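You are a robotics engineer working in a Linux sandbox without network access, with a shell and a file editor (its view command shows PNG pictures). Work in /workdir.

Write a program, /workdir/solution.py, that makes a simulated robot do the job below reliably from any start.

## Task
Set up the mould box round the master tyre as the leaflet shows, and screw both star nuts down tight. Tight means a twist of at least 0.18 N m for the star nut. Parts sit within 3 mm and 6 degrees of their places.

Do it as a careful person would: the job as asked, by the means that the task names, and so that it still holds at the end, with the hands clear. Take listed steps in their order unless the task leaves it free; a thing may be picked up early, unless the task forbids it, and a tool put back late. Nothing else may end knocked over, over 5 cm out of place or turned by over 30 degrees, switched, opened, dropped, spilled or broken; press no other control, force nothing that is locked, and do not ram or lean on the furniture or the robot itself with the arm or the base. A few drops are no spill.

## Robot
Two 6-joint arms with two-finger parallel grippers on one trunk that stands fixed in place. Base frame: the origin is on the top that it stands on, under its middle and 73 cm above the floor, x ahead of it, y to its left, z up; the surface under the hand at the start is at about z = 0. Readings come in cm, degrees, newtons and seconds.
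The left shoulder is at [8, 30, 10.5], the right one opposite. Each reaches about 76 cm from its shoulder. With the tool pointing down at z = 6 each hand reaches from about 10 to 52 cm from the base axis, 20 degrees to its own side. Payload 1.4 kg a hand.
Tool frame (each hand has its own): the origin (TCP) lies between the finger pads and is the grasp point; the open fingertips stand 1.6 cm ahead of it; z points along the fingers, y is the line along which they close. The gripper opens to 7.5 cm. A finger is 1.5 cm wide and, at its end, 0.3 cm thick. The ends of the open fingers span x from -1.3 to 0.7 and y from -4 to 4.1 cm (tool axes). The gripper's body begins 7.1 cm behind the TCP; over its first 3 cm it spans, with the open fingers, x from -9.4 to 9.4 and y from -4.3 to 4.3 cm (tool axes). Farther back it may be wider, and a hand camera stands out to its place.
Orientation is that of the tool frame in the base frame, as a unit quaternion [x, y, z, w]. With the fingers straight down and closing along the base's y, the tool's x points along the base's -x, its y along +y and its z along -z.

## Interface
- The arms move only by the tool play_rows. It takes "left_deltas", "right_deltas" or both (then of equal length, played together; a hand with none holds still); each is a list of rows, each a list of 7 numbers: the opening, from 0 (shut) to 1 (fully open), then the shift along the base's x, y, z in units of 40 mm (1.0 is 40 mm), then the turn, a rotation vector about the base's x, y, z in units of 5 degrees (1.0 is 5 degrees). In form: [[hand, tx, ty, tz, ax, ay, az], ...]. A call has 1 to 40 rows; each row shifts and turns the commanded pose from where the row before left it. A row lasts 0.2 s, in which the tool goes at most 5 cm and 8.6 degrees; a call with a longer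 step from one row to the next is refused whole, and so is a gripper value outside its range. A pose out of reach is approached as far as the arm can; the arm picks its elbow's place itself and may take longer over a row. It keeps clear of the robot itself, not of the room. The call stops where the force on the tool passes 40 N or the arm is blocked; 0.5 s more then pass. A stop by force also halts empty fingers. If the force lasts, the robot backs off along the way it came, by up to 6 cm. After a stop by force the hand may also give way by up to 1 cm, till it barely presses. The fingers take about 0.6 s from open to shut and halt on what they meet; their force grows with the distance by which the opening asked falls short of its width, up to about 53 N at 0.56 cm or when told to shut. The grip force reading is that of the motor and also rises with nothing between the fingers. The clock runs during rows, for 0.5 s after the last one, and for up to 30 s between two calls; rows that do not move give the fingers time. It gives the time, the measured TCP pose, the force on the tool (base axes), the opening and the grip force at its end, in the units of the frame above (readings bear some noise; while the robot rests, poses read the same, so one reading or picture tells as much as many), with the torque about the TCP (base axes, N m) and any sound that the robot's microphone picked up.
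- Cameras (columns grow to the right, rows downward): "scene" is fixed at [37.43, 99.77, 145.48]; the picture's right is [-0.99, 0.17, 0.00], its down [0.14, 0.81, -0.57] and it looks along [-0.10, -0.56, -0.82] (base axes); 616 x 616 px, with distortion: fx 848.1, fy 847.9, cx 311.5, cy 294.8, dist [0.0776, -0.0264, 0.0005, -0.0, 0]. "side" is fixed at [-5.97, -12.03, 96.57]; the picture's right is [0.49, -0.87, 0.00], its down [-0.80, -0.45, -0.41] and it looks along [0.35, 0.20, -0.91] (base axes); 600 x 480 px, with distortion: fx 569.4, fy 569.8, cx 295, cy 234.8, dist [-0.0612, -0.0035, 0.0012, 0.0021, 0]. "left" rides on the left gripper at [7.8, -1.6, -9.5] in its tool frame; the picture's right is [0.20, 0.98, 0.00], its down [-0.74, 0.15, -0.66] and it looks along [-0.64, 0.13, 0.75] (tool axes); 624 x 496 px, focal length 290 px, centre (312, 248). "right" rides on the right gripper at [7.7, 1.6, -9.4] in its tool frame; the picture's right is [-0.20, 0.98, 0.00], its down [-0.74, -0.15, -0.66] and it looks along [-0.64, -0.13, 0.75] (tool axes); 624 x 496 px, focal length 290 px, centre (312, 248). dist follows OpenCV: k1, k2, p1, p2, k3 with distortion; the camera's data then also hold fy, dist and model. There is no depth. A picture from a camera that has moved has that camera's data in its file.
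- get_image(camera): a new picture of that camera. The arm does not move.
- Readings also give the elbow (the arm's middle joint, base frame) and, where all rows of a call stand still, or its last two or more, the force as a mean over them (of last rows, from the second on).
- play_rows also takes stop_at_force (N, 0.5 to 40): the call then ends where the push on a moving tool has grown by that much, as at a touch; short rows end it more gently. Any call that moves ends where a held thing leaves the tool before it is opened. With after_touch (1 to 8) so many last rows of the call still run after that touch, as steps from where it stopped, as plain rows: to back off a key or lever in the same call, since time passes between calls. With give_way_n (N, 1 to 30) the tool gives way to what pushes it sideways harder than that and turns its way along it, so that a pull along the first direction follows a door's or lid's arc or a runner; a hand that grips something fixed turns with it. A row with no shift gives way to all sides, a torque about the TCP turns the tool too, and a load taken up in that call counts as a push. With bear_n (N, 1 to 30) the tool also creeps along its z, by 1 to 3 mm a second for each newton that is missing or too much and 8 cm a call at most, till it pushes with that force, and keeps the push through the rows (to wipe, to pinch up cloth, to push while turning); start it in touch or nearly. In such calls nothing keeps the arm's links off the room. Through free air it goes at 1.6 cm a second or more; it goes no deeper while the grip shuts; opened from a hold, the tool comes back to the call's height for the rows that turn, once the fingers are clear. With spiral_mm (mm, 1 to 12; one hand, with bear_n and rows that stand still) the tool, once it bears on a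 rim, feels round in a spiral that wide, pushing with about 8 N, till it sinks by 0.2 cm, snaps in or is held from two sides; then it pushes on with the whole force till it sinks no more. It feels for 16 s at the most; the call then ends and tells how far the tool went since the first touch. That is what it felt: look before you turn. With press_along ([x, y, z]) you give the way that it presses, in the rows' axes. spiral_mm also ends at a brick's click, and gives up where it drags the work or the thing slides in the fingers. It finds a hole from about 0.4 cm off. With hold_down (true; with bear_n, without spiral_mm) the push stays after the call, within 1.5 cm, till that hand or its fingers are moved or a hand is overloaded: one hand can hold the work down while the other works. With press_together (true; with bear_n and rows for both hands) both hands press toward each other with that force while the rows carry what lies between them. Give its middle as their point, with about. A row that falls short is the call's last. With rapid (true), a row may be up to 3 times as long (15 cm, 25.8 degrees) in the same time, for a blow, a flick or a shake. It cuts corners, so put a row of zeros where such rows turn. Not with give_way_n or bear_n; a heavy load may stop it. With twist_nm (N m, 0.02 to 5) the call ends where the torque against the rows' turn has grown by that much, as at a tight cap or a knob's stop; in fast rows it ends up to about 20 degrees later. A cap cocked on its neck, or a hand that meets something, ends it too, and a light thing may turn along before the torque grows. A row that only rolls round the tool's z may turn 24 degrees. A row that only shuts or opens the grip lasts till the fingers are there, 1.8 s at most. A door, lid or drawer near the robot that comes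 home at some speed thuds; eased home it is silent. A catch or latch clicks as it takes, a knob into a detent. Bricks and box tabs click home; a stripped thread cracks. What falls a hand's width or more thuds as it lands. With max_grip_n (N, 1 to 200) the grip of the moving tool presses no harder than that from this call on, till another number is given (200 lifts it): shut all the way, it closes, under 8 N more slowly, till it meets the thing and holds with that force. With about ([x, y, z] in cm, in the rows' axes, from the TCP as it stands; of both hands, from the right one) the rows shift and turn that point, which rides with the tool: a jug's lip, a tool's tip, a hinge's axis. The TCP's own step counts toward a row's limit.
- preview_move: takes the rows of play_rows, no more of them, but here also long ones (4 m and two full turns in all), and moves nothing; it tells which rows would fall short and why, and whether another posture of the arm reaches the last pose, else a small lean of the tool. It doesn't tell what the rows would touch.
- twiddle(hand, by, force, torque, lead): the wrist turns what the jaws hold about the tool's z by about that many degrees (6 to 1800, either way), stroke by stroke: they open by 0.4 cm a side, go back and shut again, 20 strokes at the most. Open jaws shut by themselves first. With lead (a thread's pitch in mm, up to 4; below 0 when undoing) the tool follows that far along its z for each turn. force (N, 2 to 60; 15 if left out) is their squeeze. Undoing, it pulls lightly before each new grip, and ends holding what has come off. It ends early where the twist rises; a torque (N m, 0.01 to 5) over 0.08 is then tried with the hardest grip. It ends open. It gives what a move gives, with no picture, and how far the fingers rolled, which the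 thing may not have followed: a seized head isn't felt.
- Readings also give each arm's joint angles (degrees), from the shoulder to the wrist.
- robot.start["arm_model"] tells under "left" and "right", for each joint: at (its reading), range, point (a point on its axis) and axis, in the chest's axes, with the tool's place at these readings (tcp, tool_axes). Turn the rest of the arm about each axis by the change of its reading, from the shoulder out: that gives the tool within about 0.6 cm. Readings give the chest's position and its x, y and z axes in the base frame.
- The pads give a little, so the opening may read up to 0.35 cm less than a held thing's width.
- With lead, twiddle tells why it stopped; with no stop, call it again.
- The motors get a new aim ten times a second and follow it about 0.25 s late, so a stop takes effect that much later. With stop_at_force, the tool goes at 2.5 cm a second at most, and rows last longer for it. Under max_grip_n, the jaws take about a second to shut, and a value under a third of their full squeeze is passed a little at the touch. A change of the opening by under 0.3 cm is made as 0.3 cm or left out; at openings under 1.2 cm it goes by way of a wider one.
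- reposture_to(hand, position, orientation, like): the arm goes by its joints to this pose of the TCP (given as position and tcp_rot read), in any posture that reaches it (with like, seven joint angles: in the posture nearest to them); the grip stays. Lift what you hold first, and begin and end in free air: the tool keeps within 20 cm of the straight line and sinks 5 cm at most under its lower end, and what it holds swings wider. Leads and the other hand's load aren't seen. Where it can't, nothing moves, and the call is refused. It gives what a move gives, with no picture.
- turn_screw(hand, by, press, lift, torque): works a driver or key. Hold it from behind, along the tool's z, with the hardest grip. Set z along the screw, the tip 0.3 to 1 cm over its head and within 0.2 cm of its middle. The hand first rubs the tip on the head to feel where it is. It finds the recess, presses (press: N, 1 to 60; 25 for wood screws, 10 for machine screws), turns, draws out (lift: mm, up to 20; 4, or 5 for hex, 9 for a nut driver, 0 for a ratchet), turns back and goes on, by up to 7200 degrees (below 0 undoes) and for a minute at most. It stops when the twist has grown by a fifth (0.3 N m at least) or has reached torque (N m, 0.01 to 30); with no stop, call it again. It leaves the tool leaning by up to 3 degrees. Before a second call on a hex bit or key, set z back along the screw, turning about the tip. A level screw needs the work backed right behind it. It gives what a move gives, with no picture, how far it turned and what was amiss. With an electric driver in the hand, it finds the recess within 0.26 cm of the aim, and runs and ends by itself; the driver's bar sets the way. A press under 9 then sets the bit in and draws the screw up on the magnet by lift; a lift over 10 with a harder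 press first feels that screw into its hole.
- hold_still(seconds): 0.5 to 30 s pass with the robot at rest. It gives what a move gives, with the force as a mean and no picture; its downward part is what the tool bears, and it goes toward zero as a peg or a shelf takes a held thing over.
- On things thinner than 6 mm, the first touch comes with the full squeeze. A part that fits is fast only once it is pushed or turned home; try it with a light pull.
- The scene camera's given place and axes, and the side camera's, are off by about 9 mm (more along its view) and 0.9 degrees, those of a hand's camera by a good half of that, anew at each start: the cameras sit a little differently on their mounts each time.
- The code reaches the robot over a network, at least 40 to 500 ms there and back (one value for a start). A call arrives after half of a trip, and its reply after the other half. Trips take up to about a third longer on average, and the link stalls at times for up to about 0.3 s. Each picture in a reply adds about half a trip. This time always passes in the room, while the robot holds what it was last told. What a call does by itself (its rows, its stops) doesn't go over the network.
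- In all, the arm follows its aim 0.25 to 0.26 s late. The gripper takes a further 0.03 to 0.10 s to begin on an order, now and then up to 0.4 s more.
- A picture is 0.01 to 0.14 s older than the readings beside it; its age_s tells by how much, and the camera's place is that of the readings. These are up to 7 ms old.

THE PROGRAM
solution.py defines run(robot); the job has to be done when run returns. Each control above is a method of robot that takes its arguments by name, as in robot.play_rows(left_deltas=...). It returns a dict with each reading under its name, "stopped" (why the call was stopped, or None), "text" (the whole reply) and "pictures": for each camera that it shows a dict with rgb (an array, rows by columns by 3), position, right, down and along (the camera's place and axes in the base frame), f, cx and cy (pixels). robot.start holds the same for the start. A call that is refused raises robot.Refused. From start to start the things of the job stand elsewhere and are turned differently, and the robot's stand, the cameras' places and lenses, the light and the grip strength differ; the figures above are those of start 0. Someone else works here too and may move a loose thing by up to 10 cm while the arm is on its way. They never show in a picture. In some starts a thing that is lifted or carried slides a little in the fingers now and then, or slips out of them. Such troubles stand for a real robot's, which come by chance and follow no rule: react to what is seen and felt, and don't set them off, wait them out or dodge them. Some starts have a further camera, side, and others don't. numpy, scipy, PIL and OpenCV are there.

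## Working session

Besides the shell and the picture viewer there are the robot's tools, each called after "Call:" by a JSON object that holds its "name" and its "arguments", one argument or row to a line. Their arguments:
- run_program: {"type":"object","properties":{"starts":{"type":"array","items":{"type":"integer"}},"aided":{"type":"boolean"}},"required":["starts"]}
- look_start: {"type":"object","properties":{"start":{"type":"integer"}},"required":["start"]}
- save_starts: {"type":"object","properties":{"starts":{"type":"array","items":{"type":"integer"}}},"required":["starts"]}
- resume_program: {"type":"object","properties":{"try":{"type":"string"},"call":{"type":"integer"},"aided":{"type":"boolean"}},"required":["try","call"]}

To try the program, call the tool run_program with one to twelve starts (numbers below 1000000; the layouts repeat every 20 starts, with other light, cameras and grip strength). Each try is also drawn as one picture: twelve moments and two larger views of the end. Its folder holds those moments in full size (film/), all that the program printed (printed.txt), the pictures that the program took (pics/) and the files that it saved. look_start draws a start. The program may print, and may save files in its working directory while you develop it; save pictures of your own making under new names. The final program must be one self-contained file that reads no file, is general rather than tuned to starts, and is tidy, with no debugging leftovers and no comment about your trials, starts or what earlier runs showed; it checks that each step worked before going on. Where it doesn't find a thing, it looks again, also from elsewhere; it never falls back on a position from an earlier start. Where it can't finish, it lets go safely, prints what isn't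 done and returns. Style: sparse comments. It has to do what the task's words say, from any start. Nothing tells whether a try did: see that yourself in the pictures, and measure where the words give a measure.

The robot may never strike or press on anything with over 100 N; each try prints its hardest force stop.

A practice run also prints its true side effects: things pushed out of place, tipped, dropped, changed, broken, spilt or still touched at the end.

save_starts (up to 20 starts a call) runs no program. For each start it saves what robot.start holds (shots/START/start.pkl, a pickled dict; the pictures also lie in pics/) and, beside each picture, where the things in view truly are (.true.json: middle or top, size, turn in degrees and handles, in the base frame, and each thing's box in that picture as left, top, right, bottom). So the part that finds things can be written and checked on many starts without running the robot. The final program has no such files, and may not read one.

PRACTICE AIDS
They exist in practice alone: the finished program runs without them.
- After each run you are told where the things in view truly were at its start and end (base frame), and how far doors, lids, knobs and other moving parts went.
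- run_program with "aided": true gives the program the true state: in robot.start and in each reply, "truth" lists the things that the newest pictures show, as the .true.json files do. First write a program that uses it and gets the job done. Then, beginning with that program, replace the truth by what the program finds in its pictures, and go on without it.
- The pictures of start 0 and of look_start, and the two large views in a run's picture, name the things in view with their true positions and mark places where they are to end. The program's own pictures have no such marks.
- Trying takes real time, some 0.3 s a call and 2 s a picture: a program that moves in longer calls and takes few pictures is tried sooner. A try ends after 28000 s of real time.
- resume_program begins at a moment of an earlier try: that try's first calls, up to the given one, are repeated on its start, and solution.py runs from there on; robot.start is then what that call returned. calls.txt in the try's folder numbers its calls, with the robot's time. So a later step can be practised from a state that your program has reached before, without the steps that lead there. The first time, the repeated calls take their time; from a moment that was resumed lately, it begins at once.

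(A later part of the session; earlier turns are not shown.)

```bash
cd /workdir; cat src/10_geo.py src/20_shapes.py src/25_models.py
```

```text
"""Builds the mould box round the master tyre and screws both star nuts down.

Lengths are in cm. Poses are 4 x 4 matrices in the board's frame: its origin lies on the
table under the middle of the base plate, and y runs along the plate toward the long walls.
The hand cameras find that frame in every picture, which also calibrates the arms.
"""
import collections
import contextlib
import copy
import functools
import itertools

import cv2
import numpy as np
from scipy.spatial import ConvexHull
from scipy.spatial.transform import Rotation


class Trouble(Exception):
    """A step did not work."""


class NoWay(Trouble):
    """There is no free way to a pose."""


# ---------------------------------------------------------------- poses

def frame(rot=np.eye(3), at=(0, 0, 0)):
    pose = np.eye(4)
    pose[:3, :3], pose[:3, 3] = rot, at
    return pose


def shift(x=0.0, y=0.0, z=0.0):
    return frame(at=(x, y, z))


def turn(axis, degrees):
    i, j = {'x': (1, 2), 'y': (2, 0), 'z': (0, 1)}[axis]
    c, s = np.cos(np.radians(degrees)), np.sin(np.radians(degrees))
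    pose = np.eye(4)
    pose[i, i], pose[i, j], pose[j, i], pose[j, j] = c, -s, s, c
    return pose


def inv(pose):
    return frame(pose[:3, :3].T, -pose[:3, :3].T @ pose[:3, 3])


def nudge(step):
    """The pose for a shift (cm) and a rotation vector (degrees)."""
    return frame(cv2.Rodrigues(np.radians(np.asarray(step[3:], float)))[0], step[:3])


def offset(pose):
    return np.r_[pose[:3, 3], Rotation.from_matrix(pose[:3, :3]).as_rotvec(degrees=True)]


def apart(a, b):
    """Distance and angle between two poses."""
    step = offset(inv(a) @ b)
    return np.linalg.norm(step[:3]), np.linalg.norm(step[3:])


def blend(a, b, share):
    return a @ nudge(offset(inv(a) @ b) * share)


def carry(pose, points):
    return np.asarray(points) @ pose[:3, :3].T + pose[:3, 3]


def carry_all(poses, points):
    return points @ poses[..., :3, :3].swapaxes(-1, -2) + poses[..., None, :3, 3]


def about(point, move):
    return shift(*point) @ move @ shift(*-np.asarray(point))


def swing(a, b):
    """The least turn that takes one direction to another."""
    axis = np.cross(a, b)
    return nudge(np.r_[0, 0, 0, unit(axis) * np.degrees(np.arctan2(np.linalg.norm(axis), np.dot(a, b)))])


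def unit(v):
    return v / (np.linalg.norm(v, axis=-1, keepdims=True) + 1e-12)


def spread(*sigmas):
    return np.diag(np.square(np.array(sigmas, float)))


STILL, DOWN, UP = np.eye(4), turn('y', 180), np.array([0.0, 0, 1])


def pointing(yaw, lean):
    """Fingers down, turned by yaw and leaning away from the hand's camera."""
    return turn('z', yaw) @ turn('y', -lean) @ DOWN


# ---------------------------------------------------------------- kinematics

JOINT_LOW = np.array([-148.0, -88, 20, -88, 2, -118])
JOINT_HIGH = np.array([173.0, 118, 175, 88, 178, 118])
UPPER_ARM, FOREARM, WRIST, HAND = 26.4, (24.5, 0, 6.0), 7.4, (-4.4, 0, -16.63)


def links(side, q):
    """Frames of shoulder, elbow, wrist, hand joint and tool; side is 1 (left) or -1."""
    shoulder = shift(6, 30 * side, 10.5) @ turn('z', -side * q[0]) @ shift(2) @ turn('y', q[1])
    elbow = shoulder @ shift(z=UPPER_ARM) @ turn('y', q[2] - 90)
    wrist = elbow @ shift(*FOREARM) @ turn('y', q[3] - 90)
    hand = wrist @ shift(z=-WRIST) @ turn('x', side * (q[4] - 90))
    return shoulder, elbow, wrist, hand, hand @ turn('z', side * q[5]) @ shift(*HAND) @ DOWN


def solve_joints(side, tool):
    """Joint angles for a pose or a stack of poses; NaN where out of reach."""
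    rot = tool[..., :3, :3] @ DOWN[:3, :3]
    x, y, z = np.moveaxis(tool[..., :3, 3] - rot @ HAND - (6, 30 * side, 10.5), -1, 0)
    heading = np.arctan2(y, x)
    cos, sin = np.cos(heading)[..., None], np.sin(heading)[..., None]
    forward, across = cos * rot[..., 0, :] + sin * rot[..., 1, :], cos * rot[..., 1, :] - sin * rot[..., 0, :]
    pitch = np.arctan2(forward[..., 2], rot[..., 2, 2])
    ahead, up = np.hypot(x, y) - 2 + WRIST * np.sin(pitch), z + WRIST * np.cos(pitch)
    a, b, c = UPPER_ARM, np.linalg.norm(FOREARM), np.hypot(ahead, up)
    with np.errstate(invalid='ignore', divide='ignore'):
        shoulder = np.arctan2(ahead, up) - np.arccos((a * a + c * c - b * b) / (2 * a * c))
        elbow = np.pi - np.arccos((a * a + b * b - c * c) / (2 * a * b)) + np.arctan2(FOREARM[2], FOREARM[0])
    sway, roll = np.arcsin(np.clip(-across[..., 2], -1, 1)), np.arctan2(across[..., 0], across[..., 1])
    joints = -side * heading, shoulder, elbow, pitch - shoulder - elbow + np.pi, np.pi / 2 + side * sway, side * roll
    return np.degrees(np.stack(joints, -1))


def joint_room(joints):
    """Degrees to the nearest joint limit."""
    return np.nan_to_num(np.minimum(joints - JOINT_LOW, JOINT_HIGH - joints).min(-1), nan=-90.0)


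# ---------------------------------------------------------------- shapes

def box(half_x, half_y, low, high, x=0.0, y=0.0):
    return np.array(list(itertools.product((x - half_x, x + half_x), (y - half_y, y + half_y), (low, high))))


def ring(radius, z, x=0.0, y=0.0, count=24):
    a = 2 * np.pi * np.arange(count) / count
    radius = radius * 2 / (1 + np.cos(np.pi / count))
    return np.c_[x + radius * np.cos(a), y + radius * np.sin(a), np.full(count, z)]


def rod(radius, low, high, x=0.0, y=0.0, count=24):
    return np.r_[ring(radius, low, x, y, count), ring(radius, high, x, y, count)]


def along(a, b, step):
    count = max(1, round(np.linalg.norm(b - a) / step))
    return np.c_[a + np.outer((np.arange(count) + 0.5) / count, b - a), np.tile(unit(b - a), (count, 1))]


PLAIN, TONED, RULED = 0, 1, 2


def outline(corners, step, kind=PLAIN, facing=1):
    """Marks round a level polygon: point, direction, surface normal, outward direction, kind."""
    marks = np.vstack([along(a, b, step) for a, b in zip(corners, np.roll(corners, -1, 0))])
    normal = np.tile((0.0, 0, facing), (len(marks), 1))
    return np.c_[marks, normal, np.cross(marks[:, 3:], (0, 0, 1)), np.full(len(marks), kind)]


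def oblong(half_x, half_y, z, x=0.0, y=0.0):
    return box(half_x, half_y, z, z, x, y)[[0, 4, 6, 2]]


class Shape:
    """Convex blocks with marks on their faces.

    The edges of the drawn blocks are looked for in pictures, the solid ones only hide and
    obstruct. tone is the change of colour on crossing the outline inward.
    """

    def __init__(self, drawn=(), solid=(), marks=(), tone=None, step=0.2, grain=0.6, sunk=0.02, rims=TONED, sharp=0.5):
        hulls = [ConvexHull(block) for block in (*drawn, *solid)]
        faces = [np.unique(hull.equations.round(5), axis=0) for hull in hulls]
        self.blocks = [hull.points[hull.vertices] for hull in hulls]
        self.planes = np.vstack(faces)
        self.starts = np.cumsum([0] + [len(f) for f in faces[:-1]])
        self.marks, self.sunk = np.vstack([np.zeros((0, 13)), *marks]), sunk
        self.tone = None if tone is None else unit(np.array(tone, np.float32))
        self.rims, self.sharp = PLAIN if tone is None else rims, sharp
        edges = np.vstack([np.zeros((0, 12)), *(self._edges(hull, step) for hull in hulls[:len(drawn)])])
        wedge = 0.01 * unit(edges[:, 6:9] - edges[:, 9:12])
        bare = np.minimum(self.depth(edges[:, :3] + wedge), self.depth(edges[:, :3] - wedge)) > 1e-5
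        self.edges = edges[bare]
        points = np.vstack([*self.blocks, *(self._edges(hull, grain)[:, :3] for hull in hulls)])
        self.points = points[np.unique(np.round(points * 3 / grain), axis=0, return_index=True)[1]]
        self.corners = points[ConvexHull(np.vstack(self.blocks)).vertices]
        self.middle = (points.min(0) + points.max(0)) / 2
        self.radius = np.linalg.norm(points - self.middle, axis=1).max()

    @staticmethod
    def _edges(hull, step):
        rows, normals = [], hull.equations[:, :3]
        for i, corners in enumerate(hull.simplices):
            for k, j in enumerate(hull.neighbors[i]):
                if j > i and normals[i] @ normals[j] < 0.9999:
                    line = along(*hull.points[np.delete(corners, k)], step)
                    rows.append(np.c_[line, np.tile(np.r_[normals[i], normals[j]], (len(line), 1))])
        return np.vstack(rows)

    def depth(self, points):
        """How far points lie outside, at the least; below zero inside."""
        heights = points @ self.planes[:, :3].T + self.planes[:, 3]
        return np.maximum.reduceat(heights, self.starts, axis=1).min(1, initial=np.inf)

    def first_hit(self, eye, points, pad=0.0):
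        """Where the rays from the eye meet the shape, as a share of the way to the points."""
        slope = (points - eye) @ self.planes[:, :3].T
        with np.errstate(divide='ignore', invalid='ignore'):
            share = (pad - self.planes[:, 3] - self.planes[:, :3] @ eye) / slope
        enter = np.maximum.reduceat(np.where(slope < 0, share, -np.inf), self.starts, axis=1)
        leave = np.minimum.reduceat(np.where(slope >= 0, share, np.inf), self.starts, axis=1)
        return np.where((enter < leave) & (enter > 0), enter, np.inf).min(1, initial=np.inf)

    def seen_from(self, eye):
        """Visible edges as rows of point, direction, outward direction and kind."""
        point, first, second = self.edges[:, :3], self.edges[:, 6:9], self.edges[:, 9:12]
        sight = unit(eye - point)
        a, b = (first * sight).sum(1), (second * sight).sum(1)
        rim = (a > 0) != (b > 0)
        crease = (np.minimum(a, b) > 0.12) & ((first * second).sum(1) < self.sharp)
        edges = np.c_[self.edges[:, :6], unit(first + second), rim * self.rims][rim | crease]
        marks = self.marks[(unit(eye - self.marks[:, :3]) * self.marks[:, 6:9]).sum(1) > 0.2]
        hit = self.first_hit(eye, edges[:, :3] + 0.04 * edges[:, 6:9])
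        edges[hit < np.inf, 9] = PLAIN
        clear = self.first_hit(eye, marks[:, :3] + self.sunk * marks[:, 6:9]) > 0.998
        return np.r_[edges[hit > 0.998], np.delete(marks[clear], (6, 7, 8), 1)]


def gap(these, those, enough=4.0):
    """The least distance between two lists of (shape, pose), up to enough."""
    least = enough
    for (a, at_a), (b, at_b) in itertools.product(these, those):
        b_in_a = inv(at_a) @ at_b
        if np.linalg.norm(carry(b_in_a, b.middle) - a.middle) < a.radius + b.radius + least:
            for one, other, move in ((a, b, b_in_a), (b, a, inv(b_in_a))):
                points = carry(move, other.points)
                near = np.linalg.norm(points - one.middle, axis=1) < one.radius + max(least, 0)
                if near.any():
                    least = min(least, one.depth(points[near]).min())
    return least


# ---------------------------------------------------------------- the things of the job

MAT_TOP, PLATE_TOP, STUD_TOP, STUD_Y = 0.9, 2.7, 8.8, 7.2
GROOVE_X, GROOVE_Y, GROOVE_FLOOR = 3.7, 5.3, 1.9
RACK_X, RACK_TOP, RACK_SLOTS, LONG_RACK_Y, SHORT_RACK_Y = 5.8, 2.65, (2.55, 9.05), 22.0, -30.5
WALL_HEIGHT = 4.8
COLLAR_TOP, PIN_TOP, REST_TOP, BAR_THICK = 3.2, 4.55, 1.77, 0.71


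def moved_marks(pose, marks):
    turned = marks[:, 3:12].reshape(-1, 3) @ pose[:3, :3].T
    return np.c_[carry(pose, marks[:, :3]), turned.reshape(-1, 9), marks[:, 12]]


def make_board(plate=STILL, mat=True):
    """The base plate at a pose and the mat with its racks; either may be left out."""
    drawn, solid, marks = [], [], []
    if plate is not None:
        drawn += [carry(plate, rod(0.29, PLATE_TOP, STUD_TOP - 0.1, y=y, count=12)) for y in (STUD_Y, -STUD_Y)]
        solid += [carry(plate, block) for block in (box(5.8, 8.8, MAT_TOP, PLATE_TOP), rod(0.39, PLATE_TOP, PIN_TOP, count=8),
                                                    rod(0.8, PLATE_TOP, COLLAR_TOP, count=8))]
        grooves = [outline(oblong(GROOVE_X + side, GROOVE_Y + side, PLATE_TOP), 0.45) for side in (0.335, -0.335)]
        marks += [moved_marks(plate, np.vstack([outline(oblong(5.81, 8.81, PLATE_TOP), 0.35, TONED), *grooves]))]
    if mat:
        for half, y in ((7.01, LONG_RACK_Y), (4.3, SHORT_RACK_Y)):
            solid += [box(5.27, half, MAT_TOP, RACK_TOP, RACK_X, y)]
            marks += [outline(oblong(5.27, half, RACK_TOP, RACK_X, y), 0.45, TONED)]
        solid += [box(0.4, 1.7, MAT_TOP, REST_TOP, x, -18.5) for x in (0.53, 9.53)]
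        marks += [outline(oblong(16, 38, MAT_TOP), 1.5)]
        marks += [np.r_[x, y, MAT_TOP, direction, 0, 0, 1, 0, 0, 0, RULED] for i in range(-7, 8) for j in range(-18, 19)
                  for x, y, direction in ((2 * i, 2 * j + 1, (0, 1, 0)), (2 * i + 1, 2 * j, (1, 0, 0)))]
    return Shape(drawn, solid, marks, tone=(0.8, 0.5, 0.3), step=0.4, rims=PLAIN)


def make_nut(core=1.15, lobe=0.335, reach=1.01, hub=0.71, waist=-0.3, bore=0.31):
    lobes = [rod(lobe, waist, 0.8, x, y, 12) for y, x, _ in unit(ring(1, 0, count=6)) * reach]
    return Shape(drawn=[rod(core, waist, 0.8), *lobes], solid=[rod(hub, -0.8, waist, count=12)],
                 marks=[outline(ring(bore, 0.8, count=16), 1), outline(ring(bore, -0.8, count=12), 1, facing=-1),
                        outline(ring(hub, -0.8), 1, facing=-1)],
                 tone=(-0.4, -0.75, -0.5), step=0.15)


def make_tyre(radius=2.295, inner=1.335, hub=0.455, bore=0.41):
    return Shape(drawn=[rod(radius, -0.85, 0.85, count=48)],
                 marks=[outline(ring(r, z * up, count=n), 1, facing=up) for up in (1, -1)
                        for r, z, n in ((inner, 0.85, 32), (bore, hub, 16))],
                 tone=(-0.3, -0.75, -0.6), step=0.3, sunk=0.45)


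def make_bar(thick=BAR_THICK, foot=0.85, neck=1.53, under=2.28, rim=1.7, top=2.38, bore=0.36, lip=1.46):
    funnel = [np.r_[ring(foot, thick, count=32), ring(neck, under, count=32)], rod(rim, under, top, count=32)]
    return Shape(drawn=[box(8.4, 1.9, 0, thick), *funnel],
                 marks=[*(outline(ring(bore, thick, x, count=16), 1) for x in (STUD_Y, -STUD_Y)),
                        outline(ring(lip, top), 1)],
                 tone=(-0.75, -0.3, 0.55), step=0.3)


# Cuts through a finger: height, span along x and thickness.
FINGER_TIP = [(1.612, -0.502, 0.543, 0.258), (0.923, -1.162, 0.614, 0.335), (-0.338, -2.166, 0.584, 0.58),
              (-1.139, -2.666, 0.604, 0.716)]
FINGER_FACE = [(-3.4, -3.367, 0.6, 1.668)]
FINGER_ROOT = [(-3.2, -5.1, 0.65, 1.65), (-4.7, -7.5, 1.0, 2.4), (-5.3, -9.4, 1.2, 2.6), (-6.9, -9.4, 1.2, 2.7)]
RAIL_BLOCK = box(5.1, 4.4, -9, -6.3, -4.5)


def finger_blocks(side, sections, gape=0.0):
    cuts = [box((front - back) / 2, thick / 2, z, z, (front + back) / 2, side * (thick + gape) / 2)
            for z, back, front, thick in sections]
    return [np.r_[a, b] for a, b in zip(cuts, cuts[1:])]


def make_jaws(width):
    blocks = [block for side in (1, -1) for block in finger_blocks(side, FINGER_TIP + FINGER_FACE, width)]
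    jaws = Shape(drawn=blocks, tone=(-1, -1, -1), step=0.12)
    jaws.edges = jaws.edges[(jaws.edges[:, 0] > -2.9) & (jaws.edges[:, 2] > -3.3)]
    return jaws


def make_palm(side):
    boom = np.r_[box(0.6, 0.6, -13, -11.5, -2), box(0.6, 0.6, -12, -10.6, 8, -1.6 * side)]
    return Shape(solid=[RAIL_BLOCK, rod(3.0, -19, -9, -4.4, count=8),
                        box(1.5, 2.0, -11.2, -9, -8), boom, box(1.5, 1.5, -12.4, -9.55, 8.7, -1.7 * side)], grain=1.5)


def make_wall(half, tone=None, thick=0.3, height=2.4, inset=0.1, drop=0.1):
    block = np.r_[box(half, thick, drop - height, height - drop), box(half - inset, thick - inset, -height, height)]
    return Shape(drawn=[block], tone=tone, step=0.15, grain=0.4, sharp=0.8)


def make_leaflet(depth=19.3, height=26.5, half=21.0):
    return Shape(drawn=[np.r_[box(depth / 2, half, 0, 0, depth / 2), box(0.1, half, height, height, depth)]],
                 tone=(0.7, 0.4, 0.6), step=0.8, grain=2.0)


BOARD, PLATE, MAT = make_board(), make_board(mat=False), make_board(None)
NUT, TYRE, BAR, LEAFLET = make_nut(), make_tyre(), make_bar(), make_leaflet()
LONG_WALL, SHORT_WALL = make_wall(5.6), make_wall(3.35, (0.4, -0.4, -0.8))
GROUND = Shape(solid=[box(16, 38, -1, MAT_TOP), box(70, 90, -5, 0)], grain=3.0)
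SUPPLIES = Shape(solid=[box(10, 20, 0, 17, 33, y) for y in (57, -57)], grain=3.0)
ROOM = Shape(solid=[box(45, 2, 0, 60, -5, -60), box(2, 60, 0, 60, 40)], grain=30.0)
MOUNTS = Shape(solid=[rod(5.5, 0, 17, 6, y, 8) for y in (30, -30)] + [rod(6, 0, 20, count=8)], grain=3.0)
LIMBS = [Shape(solid=[block], grain=3.0) for block in (rod(3.8, 0, 29, count=8), box(16, 4, -3, 10, 11), box(6, 3.5, -11, 3, 3))]
FINGERS = {side: Shape(solid=finger_blocks(side, FINGER_TIP + FINGER_ROOT), grain=0.4) for side in (1, -1)}
PALMS, RAIL = {side: make_palm(side) for side in (1, -1)}, Shape(solid=[RAIL_BLOCK], grain=3.0)


def fingers(tool, width):
    return [(FINGERS[s], tool @ shift(y=s * width / 2)) for s in (1, -1)]


def gripper(side, tool, width):
    return fingers(tool, width) + [(PALMS[side], tool)]


def ground_under(points):
    return MAT_TOP * (abs(points[..., :2]) < (16, 38)).all(-1)
```

```bash
cd /workdir; cat src/30_vision.py src/35_parts.py
```

```text
# ---------------------------------------------------------------- seeing

class Shot:
    """A picture, the camera's pose and the parts of the robot that block the view."""

    def __init__(self, picture, camera, blockers):
        self.rgb = np.asarray(picture['rgb'])
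        self.focal, self.centre = picture['f'], np.array([picture['cx'], picture['cy']]) - 0.5
        self.size = np.array(self.rgb.shape[1::-1])
        self.camera, self.blockers, self.located, self.mat = camera, blockers, False, None
        level = np.median(self.rgb[:self.size[1] // 2, :, 1]) + 5
        self.image = cv2.GaussianBlur(self.rgb.astype(np.float32) * np.float32(100 / level), (0, 0), 0.7)

    def project(self, points):
        local = carry(inv(self.camera), points)
        return local[..., :2] / np.maximum(local[..., 2:], 0.3) * self.focal + self.centre

    def meet(self, pixel, height):
        """Where the ray through a pixel comes down to a height."""
        ray = self.camera[:3, :3] @ np.r_[(pixel - self.centre) / self.focal, 1]
        return self.camera[:3, 3] + ray * (height - self.camera[2, 3]) / ray[2] if ray[2] < -0.2 else None

    def inside(self, pixels, border=3):
        return ((pixels > border) & (pixels < self.size - 1 - border)).all(-1)

    def sample(self, pixels, image=None):
        pixels = pixels.astype(np.float32)
        return cv2.remap(self.image if image is None else image, pixels[..., 0], pixels[..., 1],
                         cv2.INTER_LINEAR, borderMode=cv2.BORDER_REPLICATE)

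    def unhidden(self, points, things, pad=0.08):
        clear, eye = np.ones(len(points), bool), self.camera[:3, 3]
        for shape, pose in things:
            back = inv(pose)
            start, ends = carry(back, eye), carry(back, points)
            rays = unit(ends - start)
            aside = np.linalg.norm(np.cross(rays, shape.middle - start), axis=1)
            near = clear & (aside < shape.radius + pad)
            if near.any():
                clear[near] = shape.first_hit(start, ends[near] - 2.5 * pad * rays[near], pad) > 1
        return clear

    def mat_colour(self, things):
        points = np.array([(x, y, MAT_TOP + 0.05) for x in range(-15, 16, 2) for y in range(-37, 38, 2)])
        points = points[self.inside(self.project(points))]
        points = points[self.unhidden(points, [*things, *self.blockers], 0.4)]
        return np.median(self.sample(self.project(points)[None], self.rgb)[0], 0) if len(points) > 25 else None

    def hues(self):
        """Red, blue and brightness against the mat's colour."""
        ratio = np.log((cv2.GaussianBlur(self.rgb.astype(np.float32), (0, 0), 0.8) + 2) / (self.mat + 2))
        return ratio[..., 0] - ratio[..., 1], ratio[..., 2] - ratio[..., 1], ratio.mean(2)

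    def cover(self, things, grow=3):
        """The pixels that the things take up."""
        mask = np.zeros(self.rgb.shape[:2], np.uint8)
        for shape, pose in things:
            for block in shape.blocks:
                points = carry(pose, block)
                depth = carry(inv(self.camera), points)[:, 2] - 0.5
                front, back = points[depth > 0, None], points[depth <= 0]
                share = depth[depth > 0, None] / (depth[depth > 0, None] - depth[depth <= 0])
                points = np.r_[front[:, 0], (front + share[..., None] * (back - front)).reshape(-1, 3)]
                if len(points):
                    cv2.fillConvexPoly(mask, cv2.convexHull(self.project(points).round().astype(np.int32)), 1)
        return cv2.dilate(mask, np.ones((2 * grow + 1,) * 2, np.uint8)) > 0

    def edges(self, shape, pose, things):
        """The edges of the shape that show in this picture, in its own frame."""
        edges = shape.seen_from(carry(inv(pose), self.camera[:3, 3]))
        edges = edges[self.inside(self.project(carry(pose, edges[:, :3])))]
        return edges[self.unhidden(carry(pose, edges[:, :3]), [*things, *self.blockers])]

    def normals(self, edges, pose):
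        points = carry(pose, edges[:, :3])
        pixels = self.project(points)
        run = unit(self.project(points + 0.01 * edges[:, 3:6] @ pose[:3, :3].T) - pixels)
        normal = run[:, ::-1] * (1, -1)
        outward = self.project(points + 0.01 * edges[:, 6:9] @ pose[:3, :3].T) - pixels
        return pixels, normal * np.where((outward * normal).sum(1) < 0, -1, 1)[:, None]

    def match(self, edges, pose, tone, reach):
        """Searches across each edge; gives the pixel found, the normal and whether there was one."""
        pixels, normal = self.normals(edges, pose)
        steps = np.arange(-reach - 2.5, reach + 2.6, 0.5)
        lines = pixels[:, None] + steps[:, None] * normal[:, None]
        run = (normal[:, ::-1] * (1, -1))[:, None]
        colour = sum(self.sample(lines + k * run) for k in (-1.2, 0, 1.2)) / 3
        change = colour[:, 3:-5] - colour[:, 5:-3]
        strength = np.linalg.norm(change, axis=2)
        least = np.full(len(edges), 4.0)
        if tone is not None:
            strength[(edges[:, 9:] == TONED) & (change @ tone < 0.15 * strength)] = 0
        ruled = edges[:, 9] == RULED
        if ruled.any():
            grey = sum(self.sample(lines[ruled] + k * run[ruled]) for k in np.arange(-6, 6.1, 1.2)).mean(2) / 11
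            strength[ruled] = (grey[:, 4:-4] - np.maximum(grey[:, 8:], grey[:, :-8])) * (np.ptp(grey, axis=1) < 18)[:, None]
            least[ruled] = 0.9 if reach < 5 else np.inf
        a, b, c, steps = strength[:, :-2], strength[:, 1:-1], strength[:, 2:], steps[5:-5]
        merit = ((b > a) & (b >= c)) * np.sqrt(np.maximum(b, 0)) * np.exp(-0.6 * (steps / reach) ** 2)
        best = np.arange(len(edges)), merit.argmax(1)
        across = steps[best[1]] + 0.25 * (a[best] - c[best]) / np.minimum(a[best] - 2 * b[best] + c[best], -1e-6)
        return pixels + across[:, None] * normal, normal, (merit[best] > 0) & (b[best] > least)


class Fit:
    """Fits a shape's pose to pictures. Its doubt (6 x 6) is about the guess, in the pivot's axes."""

    def __init__(self, shape, guess, pivot, doubt, shots, things=()):
        self.shape, self.pivot, self.doubt, self.shots, self.things = shape, pivot, doubt, shots, things
        self.anchor = inv(pivot) @ guess

    def pose_at(self, step):
        return self.pivot @ nudge(step) @ self.anchor

    def scatter(self, count, blur, keep=4):
        """Tries many poses within the doubt and gives the steps whose outline suits best."""
        shot, random = self.shots[0], np.random.default_rng(len(self.shots[0].rgb) + count)
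        guess = self.pose_at(np.zeros(6))
        edges = self.shape.seen_from(carry(inv(guess), shot.camera[:3, 3]))
        toned = self.shape.tone is not None
        edges = edges[edges[:, 9] == (TONED if toned else PLAIN)]
        edges = edges[::max(1, len(edges) // 80)]
        if len(edges) < 10:
            return []
        points = carry(self.anchor, edges[:, :3])
        ahead = points + 0.02 * edges[:, 3:6] @ self.anchor[:3, :3].T
        pixels, normal = shot.normals(edges, guess)
        run = shot.project(carry(self.pivot, ahead)) - pixels
        sense = np.sign((run[:, ::-1] * (1, -1) * normal).sum(1))
        grey = shot.image @ (self.shape.tone if toned else np.float32((0.3, 0.5, 0.8)))
        free = ~shot.cover(shot.blockers)
        free[[0, -1]], free[:, [0, -1]] = False, False
        slopes = np.dstack([cv2.Sobel(grey, cv2.CV_32F, *d) * free for d in ((1, 0), (0, 1))]) / 8
        root = np.linalg.cholesky(self.doubt)
        draws, scale = random.standard_normal((count, 6)), 0.3 * (300 / count) ** 0.2
        for width in (blur, blur * 0.7, blur * 0.5, blur * 0.3):
            field = cv2.GaussianBlur(slopes, (0, 0), width) * free[..., None] * np.float32(2.5 * width)
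            steps, merit = draws @ root.T, []
            for some in np.array_split(steps, len(steps) // 2000 + 1):
                rots = Rotation.from_rotvec(some[:, 3:], degrees=True).as_matrix().transpose(0, 2, 1)
                here, there = (shot.project(carry(self.pivot, p @ rots + some[:, None, :3])) for p in (points, ahead))
                slope = (shot.sample(here, field) * unit(there - here)[..., ::-1] * (-1, 1)).sum(2) * sense
                merit.append(((slope if toned else abs(slope)) / (abs(slope) + 35)).mean(1))
            order = np.argsort(0.002 * np.square(draws).sum(1) - np.concatenate(merit))
            draws = np.repeat(draws[order[:30]], 25, 0)
            draws, scale = draws + scale * random.standard_normal(draws.shape), scale * 0.55
        chosen, outlines = [], []
        for step in steps[order[:300]]:
            pixels = shot.project(carry(self.pivot @ nudge(step), points))
            if len(chosen) < keep and all(abs(pixels - other).mean() > blur / 2 for other in outlines):
                chosen.append(step)
                outlines.append(pixels)
        return chosen

    def refine(self, step, reaches):
        """Gives the step, its doubt, the share of the outline that was found and how much was."""
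        stiffness = np.linalg.inv(self.doubt)
        share, found, total = 0.0, 0, stiffness
        self.judged = 0
        for turn_no, reach in enumerate(reaches):
            pose = self.pose_at(step)
            if turn_no % 2 == 0:
                visible = [(shot, shot.edges(self.shape, pose, self.things)) for shot in self.shots]
            matches = [(shot, edges, *shot.match(edges, pose, self.shape.tone, reach))
                       for shot, edges in visible if len(edges)]
            if not matches:
                break
            good = np.concatenate([match[4] for match in matches])
            kinds = np.concatenate([match[1][:, 9] for match in matches])
            for scale in (reach / 2, reach / 3, reach / 4):
                slope, miss = (np.concatenate(part) for part in zip(*(self._misses(step, *m[:4]) for m in matches)))
                weight = good / (1 + (miss / scale) ** 2) ** 2 / (0.4 + scale) ** 2
                total = stiffness + slope.T @ (slope * weight[:, None])
                step = step - np.linalg.solve(total, stiffness @ step + slope.T @ (weight * miss))
            hits = good & (abs(miss) < 1.0)
            judged = kinds == (PLAIN if self.shape.tone is None else TONED)
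            share, found, self.judged = hits[judged].sum() / (judged.sum() + 3), int(hits.sum()), judged.sum()
        return step, np.linalg.inv(total), share, found

    def _misses(self, step, shot, edges, pixels, normal):
        arms = carry(self.anchor, edges[:, :3]) @ nudge(step)[:3, :3].T
        view = inv(shot.camera) @ self.pivot
        local = carry(view, arms + step[:3])
        flat = local[:, :2] / local[:, 2:]
        pull = np.c_[normal, -(normal * flat).sum(1)] * shot.focal / local[:, 2:] @ view[:3, :3]
        miss = ((flat * shot.focal + shot.centre - pixels) * normal).sum(1)
        return np.c_[pull, np.radians(np.cross(arms, pull))], miss

    def solve(self, count=0, blur=4.0, reaches=(5, 3.5, 2.5, 2, 1.5)):
        """With a count, that many poses are tried first."""
        starts = [np.zeros(6)] + (self.scatter(count, blur) if count else [])
        results = [self.refine(start, reaches) for start in starts]
        strain = [result[0] @ np.linalg.solve(self.doubt, result[0]) for result in results]
        best = np.argmax([result[3] * np.exp(-s / 200) for result, s in zip(results, strain)])
        self.step, self.left, self.share, self.found = results[best]
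        self.pose, self.strain = self.pose_at(self.step), strain[best]
        return self




# ---------------------------------------------------------------- kinds of parts

Grasp = collections.namedtuple('Grasp', 'pose width cost')
# twins: turns that leave the shape as it is; rests: ways in which it lies; area: its range in a picture, in cm2
Kind = collections.namedtuple('Kind', 'name shape grasps twins rests colour area')
ON_SIDE, ON_END = turn('x', 90), turn('y', 90)
HALF_TURNS = [STILL, turn('z', 180), turn('x', 180), DOWN]


def pinches(spots, leans, width, axes=STILL, reach=0.56, floor=-np.inf):
    """Grasps along the y of axes. The fingers reach past spots of x, z and cost, but not below the floor."""
    grasps = []
    for (x, z, cost), lean in itertools.product(spots, leans):
        pose = shift(x, 0, z) @ pointing(0, lean) @ shift(z=reach - FINGER_TIP[0][0])
        lowest = carry(pose, FINGERS[1].corners)[:, 2].min()
        grasps.append(Grasp(axes @ shift(z=max(0, floor - lowest)) @ pose, width, cost))
    return grasps


def wall_grasps(half):
    faces = [(x, WALL_HEIGHT / 2 - depth, abs(x) / 2 + 1.5 * (1.4 - depth))
             for x in (0, 0.8, -0.8, 1.4, -1.4, half - 1.3, 1.3 - half) for depth in (1.4, 1.0, 0.65)]
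    rims = [(x, 0, 1 + abs(x) / 4) for x in (0, half / 2, -half / 2, half - 1.2, 1.2 - half)]
    return pinches(faces, range(-60, 61, 10), 0.6) + pinches(rims, range(-40, 41, 10), 4.8, ON_SIDE, floor=-0.22)


def nut_grasps():
    return [grasp for width, axes, cost in ((2.42, turn('z', 90), 0), (2.69, STILL, 1.5))
            for reach in (0.56, 0.15)
            for grasp in pinches([(0, 0.22, cost + 2 * (0.56 - reach))], range(-180, 180, 10), width, axes, reach)]


def bar_grasps():
    spots = [(x, 0.6, abs(x) / 2) for x in (0, 1.5, -1.5, 3, -3, 6, -6)]
    return pinches(spots, range(-30, 51, 10), 3.8, floor=0.1)


# Colours are given as red, blue and brightness against the mat's, on a logarithmic scale.

def is_dark(red, blue, bright):
    return (red > 0.07) & (red - blue > 0.1) & (red - blue < 0.5) & (bright < 0.05) | (bright < -1.3) & (abs(red - blue) < 0.6)


def is_cream(red, blue, bright):
    return (red > 0.1) & (red - blue > 0.27) & (red - blue < 0.58) & (bright > -0.25)


def is_orange(red, blue, bright):
    return (red - blue > 1.15) & (bright > -1.3)


def is_blue(red, blue, bright):
    return (blue - red > 0.35) & (bright > -1.6)


def is_brass(red, blue, bright):
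    return (red - blue > 0.55) & (bright > -1.0)


TYRES = Kind('tyre', TYRE, pinches([(0, 0, 0)], range(-90, 91, 10), 4.6),
             [turn('z', a) @ flip for a in range(0, 360, 20) for flip in (STILL, DOWN)], [STILL, ON_END], is_dark, (6, 30))
LONGS = Kind('long wall', LONG_WALL, wall_grasps(5.6), HALF_TURNS, [STILL, ON_SIDE, ON_END], is_cream, (7, 75))
SHORTS = Kind('short wall', SHORT_WALL, wall_grasps(3.35), HALF_TURNS, [STILL, ON_SIDE, ON_END], is_orange, (3, 45))
BARS = Kind('bar', BAR, bar_grasps(), HALF_TURNS[:2], [STILL, DOWN, ON_SIDE], is_blue, (8, 100))
NUTS = Kind('nut', NUT, nut_grasps(), [turn('z', a) for a in range(0, 360, 60)], [STILL, DOWN, ON_END], is_dark, (1.5, 9))


class Part:
    """A loose part. Its pose is None while it is lost, and in_hand is its pose in the tool that holds it."""

    def __init__(self, kind, pose=None):
        self.kind, self.shape, self.pose = kind, kind.shape, pose
        self.in_hand, self.grasp, self.last_seen, self.failures = None, None, None, []

    def clamped(self, in_hand):
        """The nearest pose in the tool that the finger pads allow."""
        return nudge(offset(in_hand @ self.grasp.pose) * (1, 0, 1, 0, 1, 0)) @ inv(self.grasp.pose)

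    def lose(self):
        self.last_seen = self.last_seen if self.pose is None else self.pose[:3, 3]
        self.pose, self.in_hand = None, None


class Seat:
    """A place for a part. On its way in, the part meets guides at the heights of the gates.

    It may be let go with one of the tilts, and then tips into place.
    """

    def __init__(self, kind, pose, gates=(), turns=(0,), tilts=()):
        self.kind, self.pose, self.gates, self.part = kind, pose, gates, None
        resting = np.array([pose @ turn('z', angle) @ twin for angle in turns for twin in kind.twins])
        self.variants, self.resting = np.vstack([resting @ turn('y', tilt) for tilt in (0, *tilts)]), len(resting)
        lowest = carry_all(self.variants, kind.shape.corners)[..., 2].min(1)
        self.variants[self.resting:, 2, 3] += lowest[0] - lowest[self.resting:]

    def move(self, by):
        self.pose, self.variants = by @ self.pose, by @ self.variants
        if self.part:
            self.part.pose = by @ self.part.pose

    def miss(self, pose):
        """Distance and angle by which a pose is off this seat."""
        if self.kind in (TYRES, NUTS):
            upright = max(twin[2, 2] * pose[:3, 2] @ self.pose[:3, 2] for twin in self.kind.twins)
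            return apart(self.pose, pose)[0], np.degrees(np.arccos(min(upright, 1)))
        return min((apart(self.pose @ twin, pose) for twin in self.kind.twins), key=lambda miss: miss[1])


def levelled(kind, pose):
    """The nearest pose in which the part rests squarely on something."""
    ups = [pose[:3, :3] @ (rest @ twin)[2, :3] for rest in kind.rests for twin in kind.twins]
    pose = about(pose[:3, 3], swing(max(ups, key=lambda up: up[2]), UP)) @ pose
    lowest = carry(pose, kind.shape.corners)[:, 2].min()
    rise = min((level - lowest for level in (ground_under(pose[:3, 3]), REST_TOP, RACK_TOP)), key=abs)
    return shift(z=rise if abs(rise) < 0.45 else 0) @ pose


def refit(shape, guesses, pivot, doubts, shots, things):
    """Fits within a tight doubt and within a loose one, which counts only where it is clearly better."""
    tight, loose = (Fit(shape, guess, pivot, spread(*doubt), shots, things).solve(count)
                    for guess, doubt, count in zip(guesses, doubts, (400, 3000)))
    return loose if loose.found > tight.found and loose.share > tight.share + 0.12 else tight


# ---------------------------------------------------------------- finding a part from its colour

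Blob = collections.namedtuple('Blob', 'shot where reach weight')
COMPASS = unit(ring(1, 0, count=16))[:, :2]


def find_blobs(shot, kind, scenery, known):
    """Patches of the kind's colour and size that the known things don't account for."""
    mask = kind.colour(*shot.hues)
    hidden = shot.cover([*shot.blockers, *scenery, *known])
    on_board = shot.cover([(BOARD, STILL)])
    if kind.colour is is_dark:
        mask &= ~on_board | (shot.hues[2] < -0.55)
    width = int(np.clip((0.9 if kind.colour is is_dark else 0.4) * shot.focal / shot.camera[2, 3], 3, 15)) | 1
    mask = (mask & ~hidden).astype(np.uint8)
    mask = cv2.morphologyEx(mask, cv2.MORPH_CLOSE, np.ones((3, 3), np.uint8))
    core = cv2.morphologyEx(mask, cv2.MORPH_OPEN, cv2.getStructuringElement(cv2.MORPH_ELLIPSE, (width, width)))
    count, labels = cv2.connectedComponents(mask & cv2.dilate(core, np.ones((3, 3), np.uint8)))
    hidden[:3], hidden[-3:], hidden[:, :3], hidden[:, -3:] = True, True, True, True
    blobs = []
    for label in range(1, count):
        pixels = np.argwhere(labels == label)[:, ::-1]
        where = shot.meet(pixels.mean(0), 1.6)
        if where is None or (abs(where[:2] - (3, 0)) > (23, 56)).any():
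            continue
        eye = carry(inv(shot.camera), where)
        area = len(pixels) * (eye[2] / shot.focal) ** 2 * unit(eye)[2]
        if kind.area[0] < area < kind.area[1]:
            extent = pixels @ COMPASS.T
            beyond = np.clip(pixels[extent.argmax(0)] + 4 * COMPASS, 0, shot.size - 1).round().astype(int)
            cut, near = (m[beyond[:, 1], beyond[:, 0]] for m in (hidden, on_board))
            blobs.append(Blob(shot, where, extent.max(0) + 0.3, np.where(cut, 0.03, np.where(near, 0.4, 1))))
    return blobs


def guess_poses(kind, blobs, rest, level, count=48, keep=3):
    """Poses near a way of resting, level or tilted, in which the part would fill these blobs."""
    random, corners = np.random.default_rng(0), kind.shape.corners
    corners, tilt = corners[random.permutation(len(corners))[:110]], 0 if level else 1
    poses = np.array([turn('z', random.uniform(0, 360)) @ nudge(random.normal(0, (0, 0, 0, 14, 14, 0)) * tilt) @ rest
                      for _ in range(count)])
    poses[:, :3, 3] = blobs[-1].where

    def misses(poses):
        points = carry_all(poses, corners)
        air = (points[..., 2] - ground_under(points)).min(1, keepdims=True)
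        rows = [air * np.where(air > 0, 1.0, 6.0)]
        for blob in blobs:
            over = (blob.shot.project(points) @ COMPASS.T).max(1) - blob.reach
            rows.append(over * np.where(over > 0, blob.weight, 1) / np.sqrt(1 + abs(over) / 2))
        return np.hstack(rows)

    def jogged(poses, steps):
        poses = poses.copy()
        spins = Rotation.from_rotvec(steps[:, 3:] * (tilt, tilt, 1) / kind.shape.radius)
        poses[:, :3, :3] = spins.as_matrix() @ poses[:, :3, :3]
        poses[:, :3, 3] += steps[:, :3]
        return poses

    for damping in np.geomspace(20, 2, 14):
        miss = misses(poses)
        slope = np.stack([misses(jogged(poses, np.tile(0.03 * e, (count, 1)))) - miss for e in np.eye(6)], 1) / 0.03
        steps = np.linalg.solve(slope @ slope.swapaxes(1, 2) + damping * np.eye(6), -slope @ miss[..., None])
        poses = jogged(poses, np.clip(steps[..., 0], -1.5, 1.5))
    chosen, apart_by = [], 50 if level else 18
    for pose in poses[np.argsort(np.square(misses(poses)).sum(1))]:
        if len(chosen) < keep and all(apart(pose, other @ twin)[1] > apart_by for other in chosen for twin in kind.twins):
            chosen.append(pose)
    return chosen


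def hub_is_wrong(pose, shot):
    """Whether a nut shows brass where it should not, or none where it should."""
    facing = unit(shot.camera[:3, 3] - pose[:3, 3]) @ pose[:3, 2]
    end = ring(0.52, 0.8 if facing > 0 else -0.8, count=12)
    brass = shot.sample(shot.project(carry(pose, end))[None], is_brass(*shot.hues).astype(np.float32)).mean()
    return abs(facing) > 0.3 and (brass > 0.4) != (facing < 0)


def fit_blobs(kind, blobs, things):
    """The best fit of the part's edges among the poses that would fill the blobs."""
    shots, best, best_merit = [blob.shot for blob in blobs[::-1]], None, -1
    spin = 20 / kind.shape.radius
    for level, doubt in ((True, (0.25, 0.25, 0.1, 0.5, 0.5, spin)), (False, (0.3, 0.3, 0.3, 7, 7, spin))):
        for pose in (pose for rest in kind.rests for pose in guess_poses(kind, blobs, rest, level)):
            pose = levelled(kind, pose) if level else pose
            fit = Fit(kind.shape, pose, shift(*pose[:3, 3]), spread(*doubt), shots, things).solve(300)
            merit = fit.found * (0.3 + fit.share) * (1.1 if level else 1)
            merit *= 0.5 if kind is NUTS and hub_is_wrong(fit.pose, shots[0]) else 1
            if merit > best_merit:
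                best, best_merit = fit, merit
    return best
```

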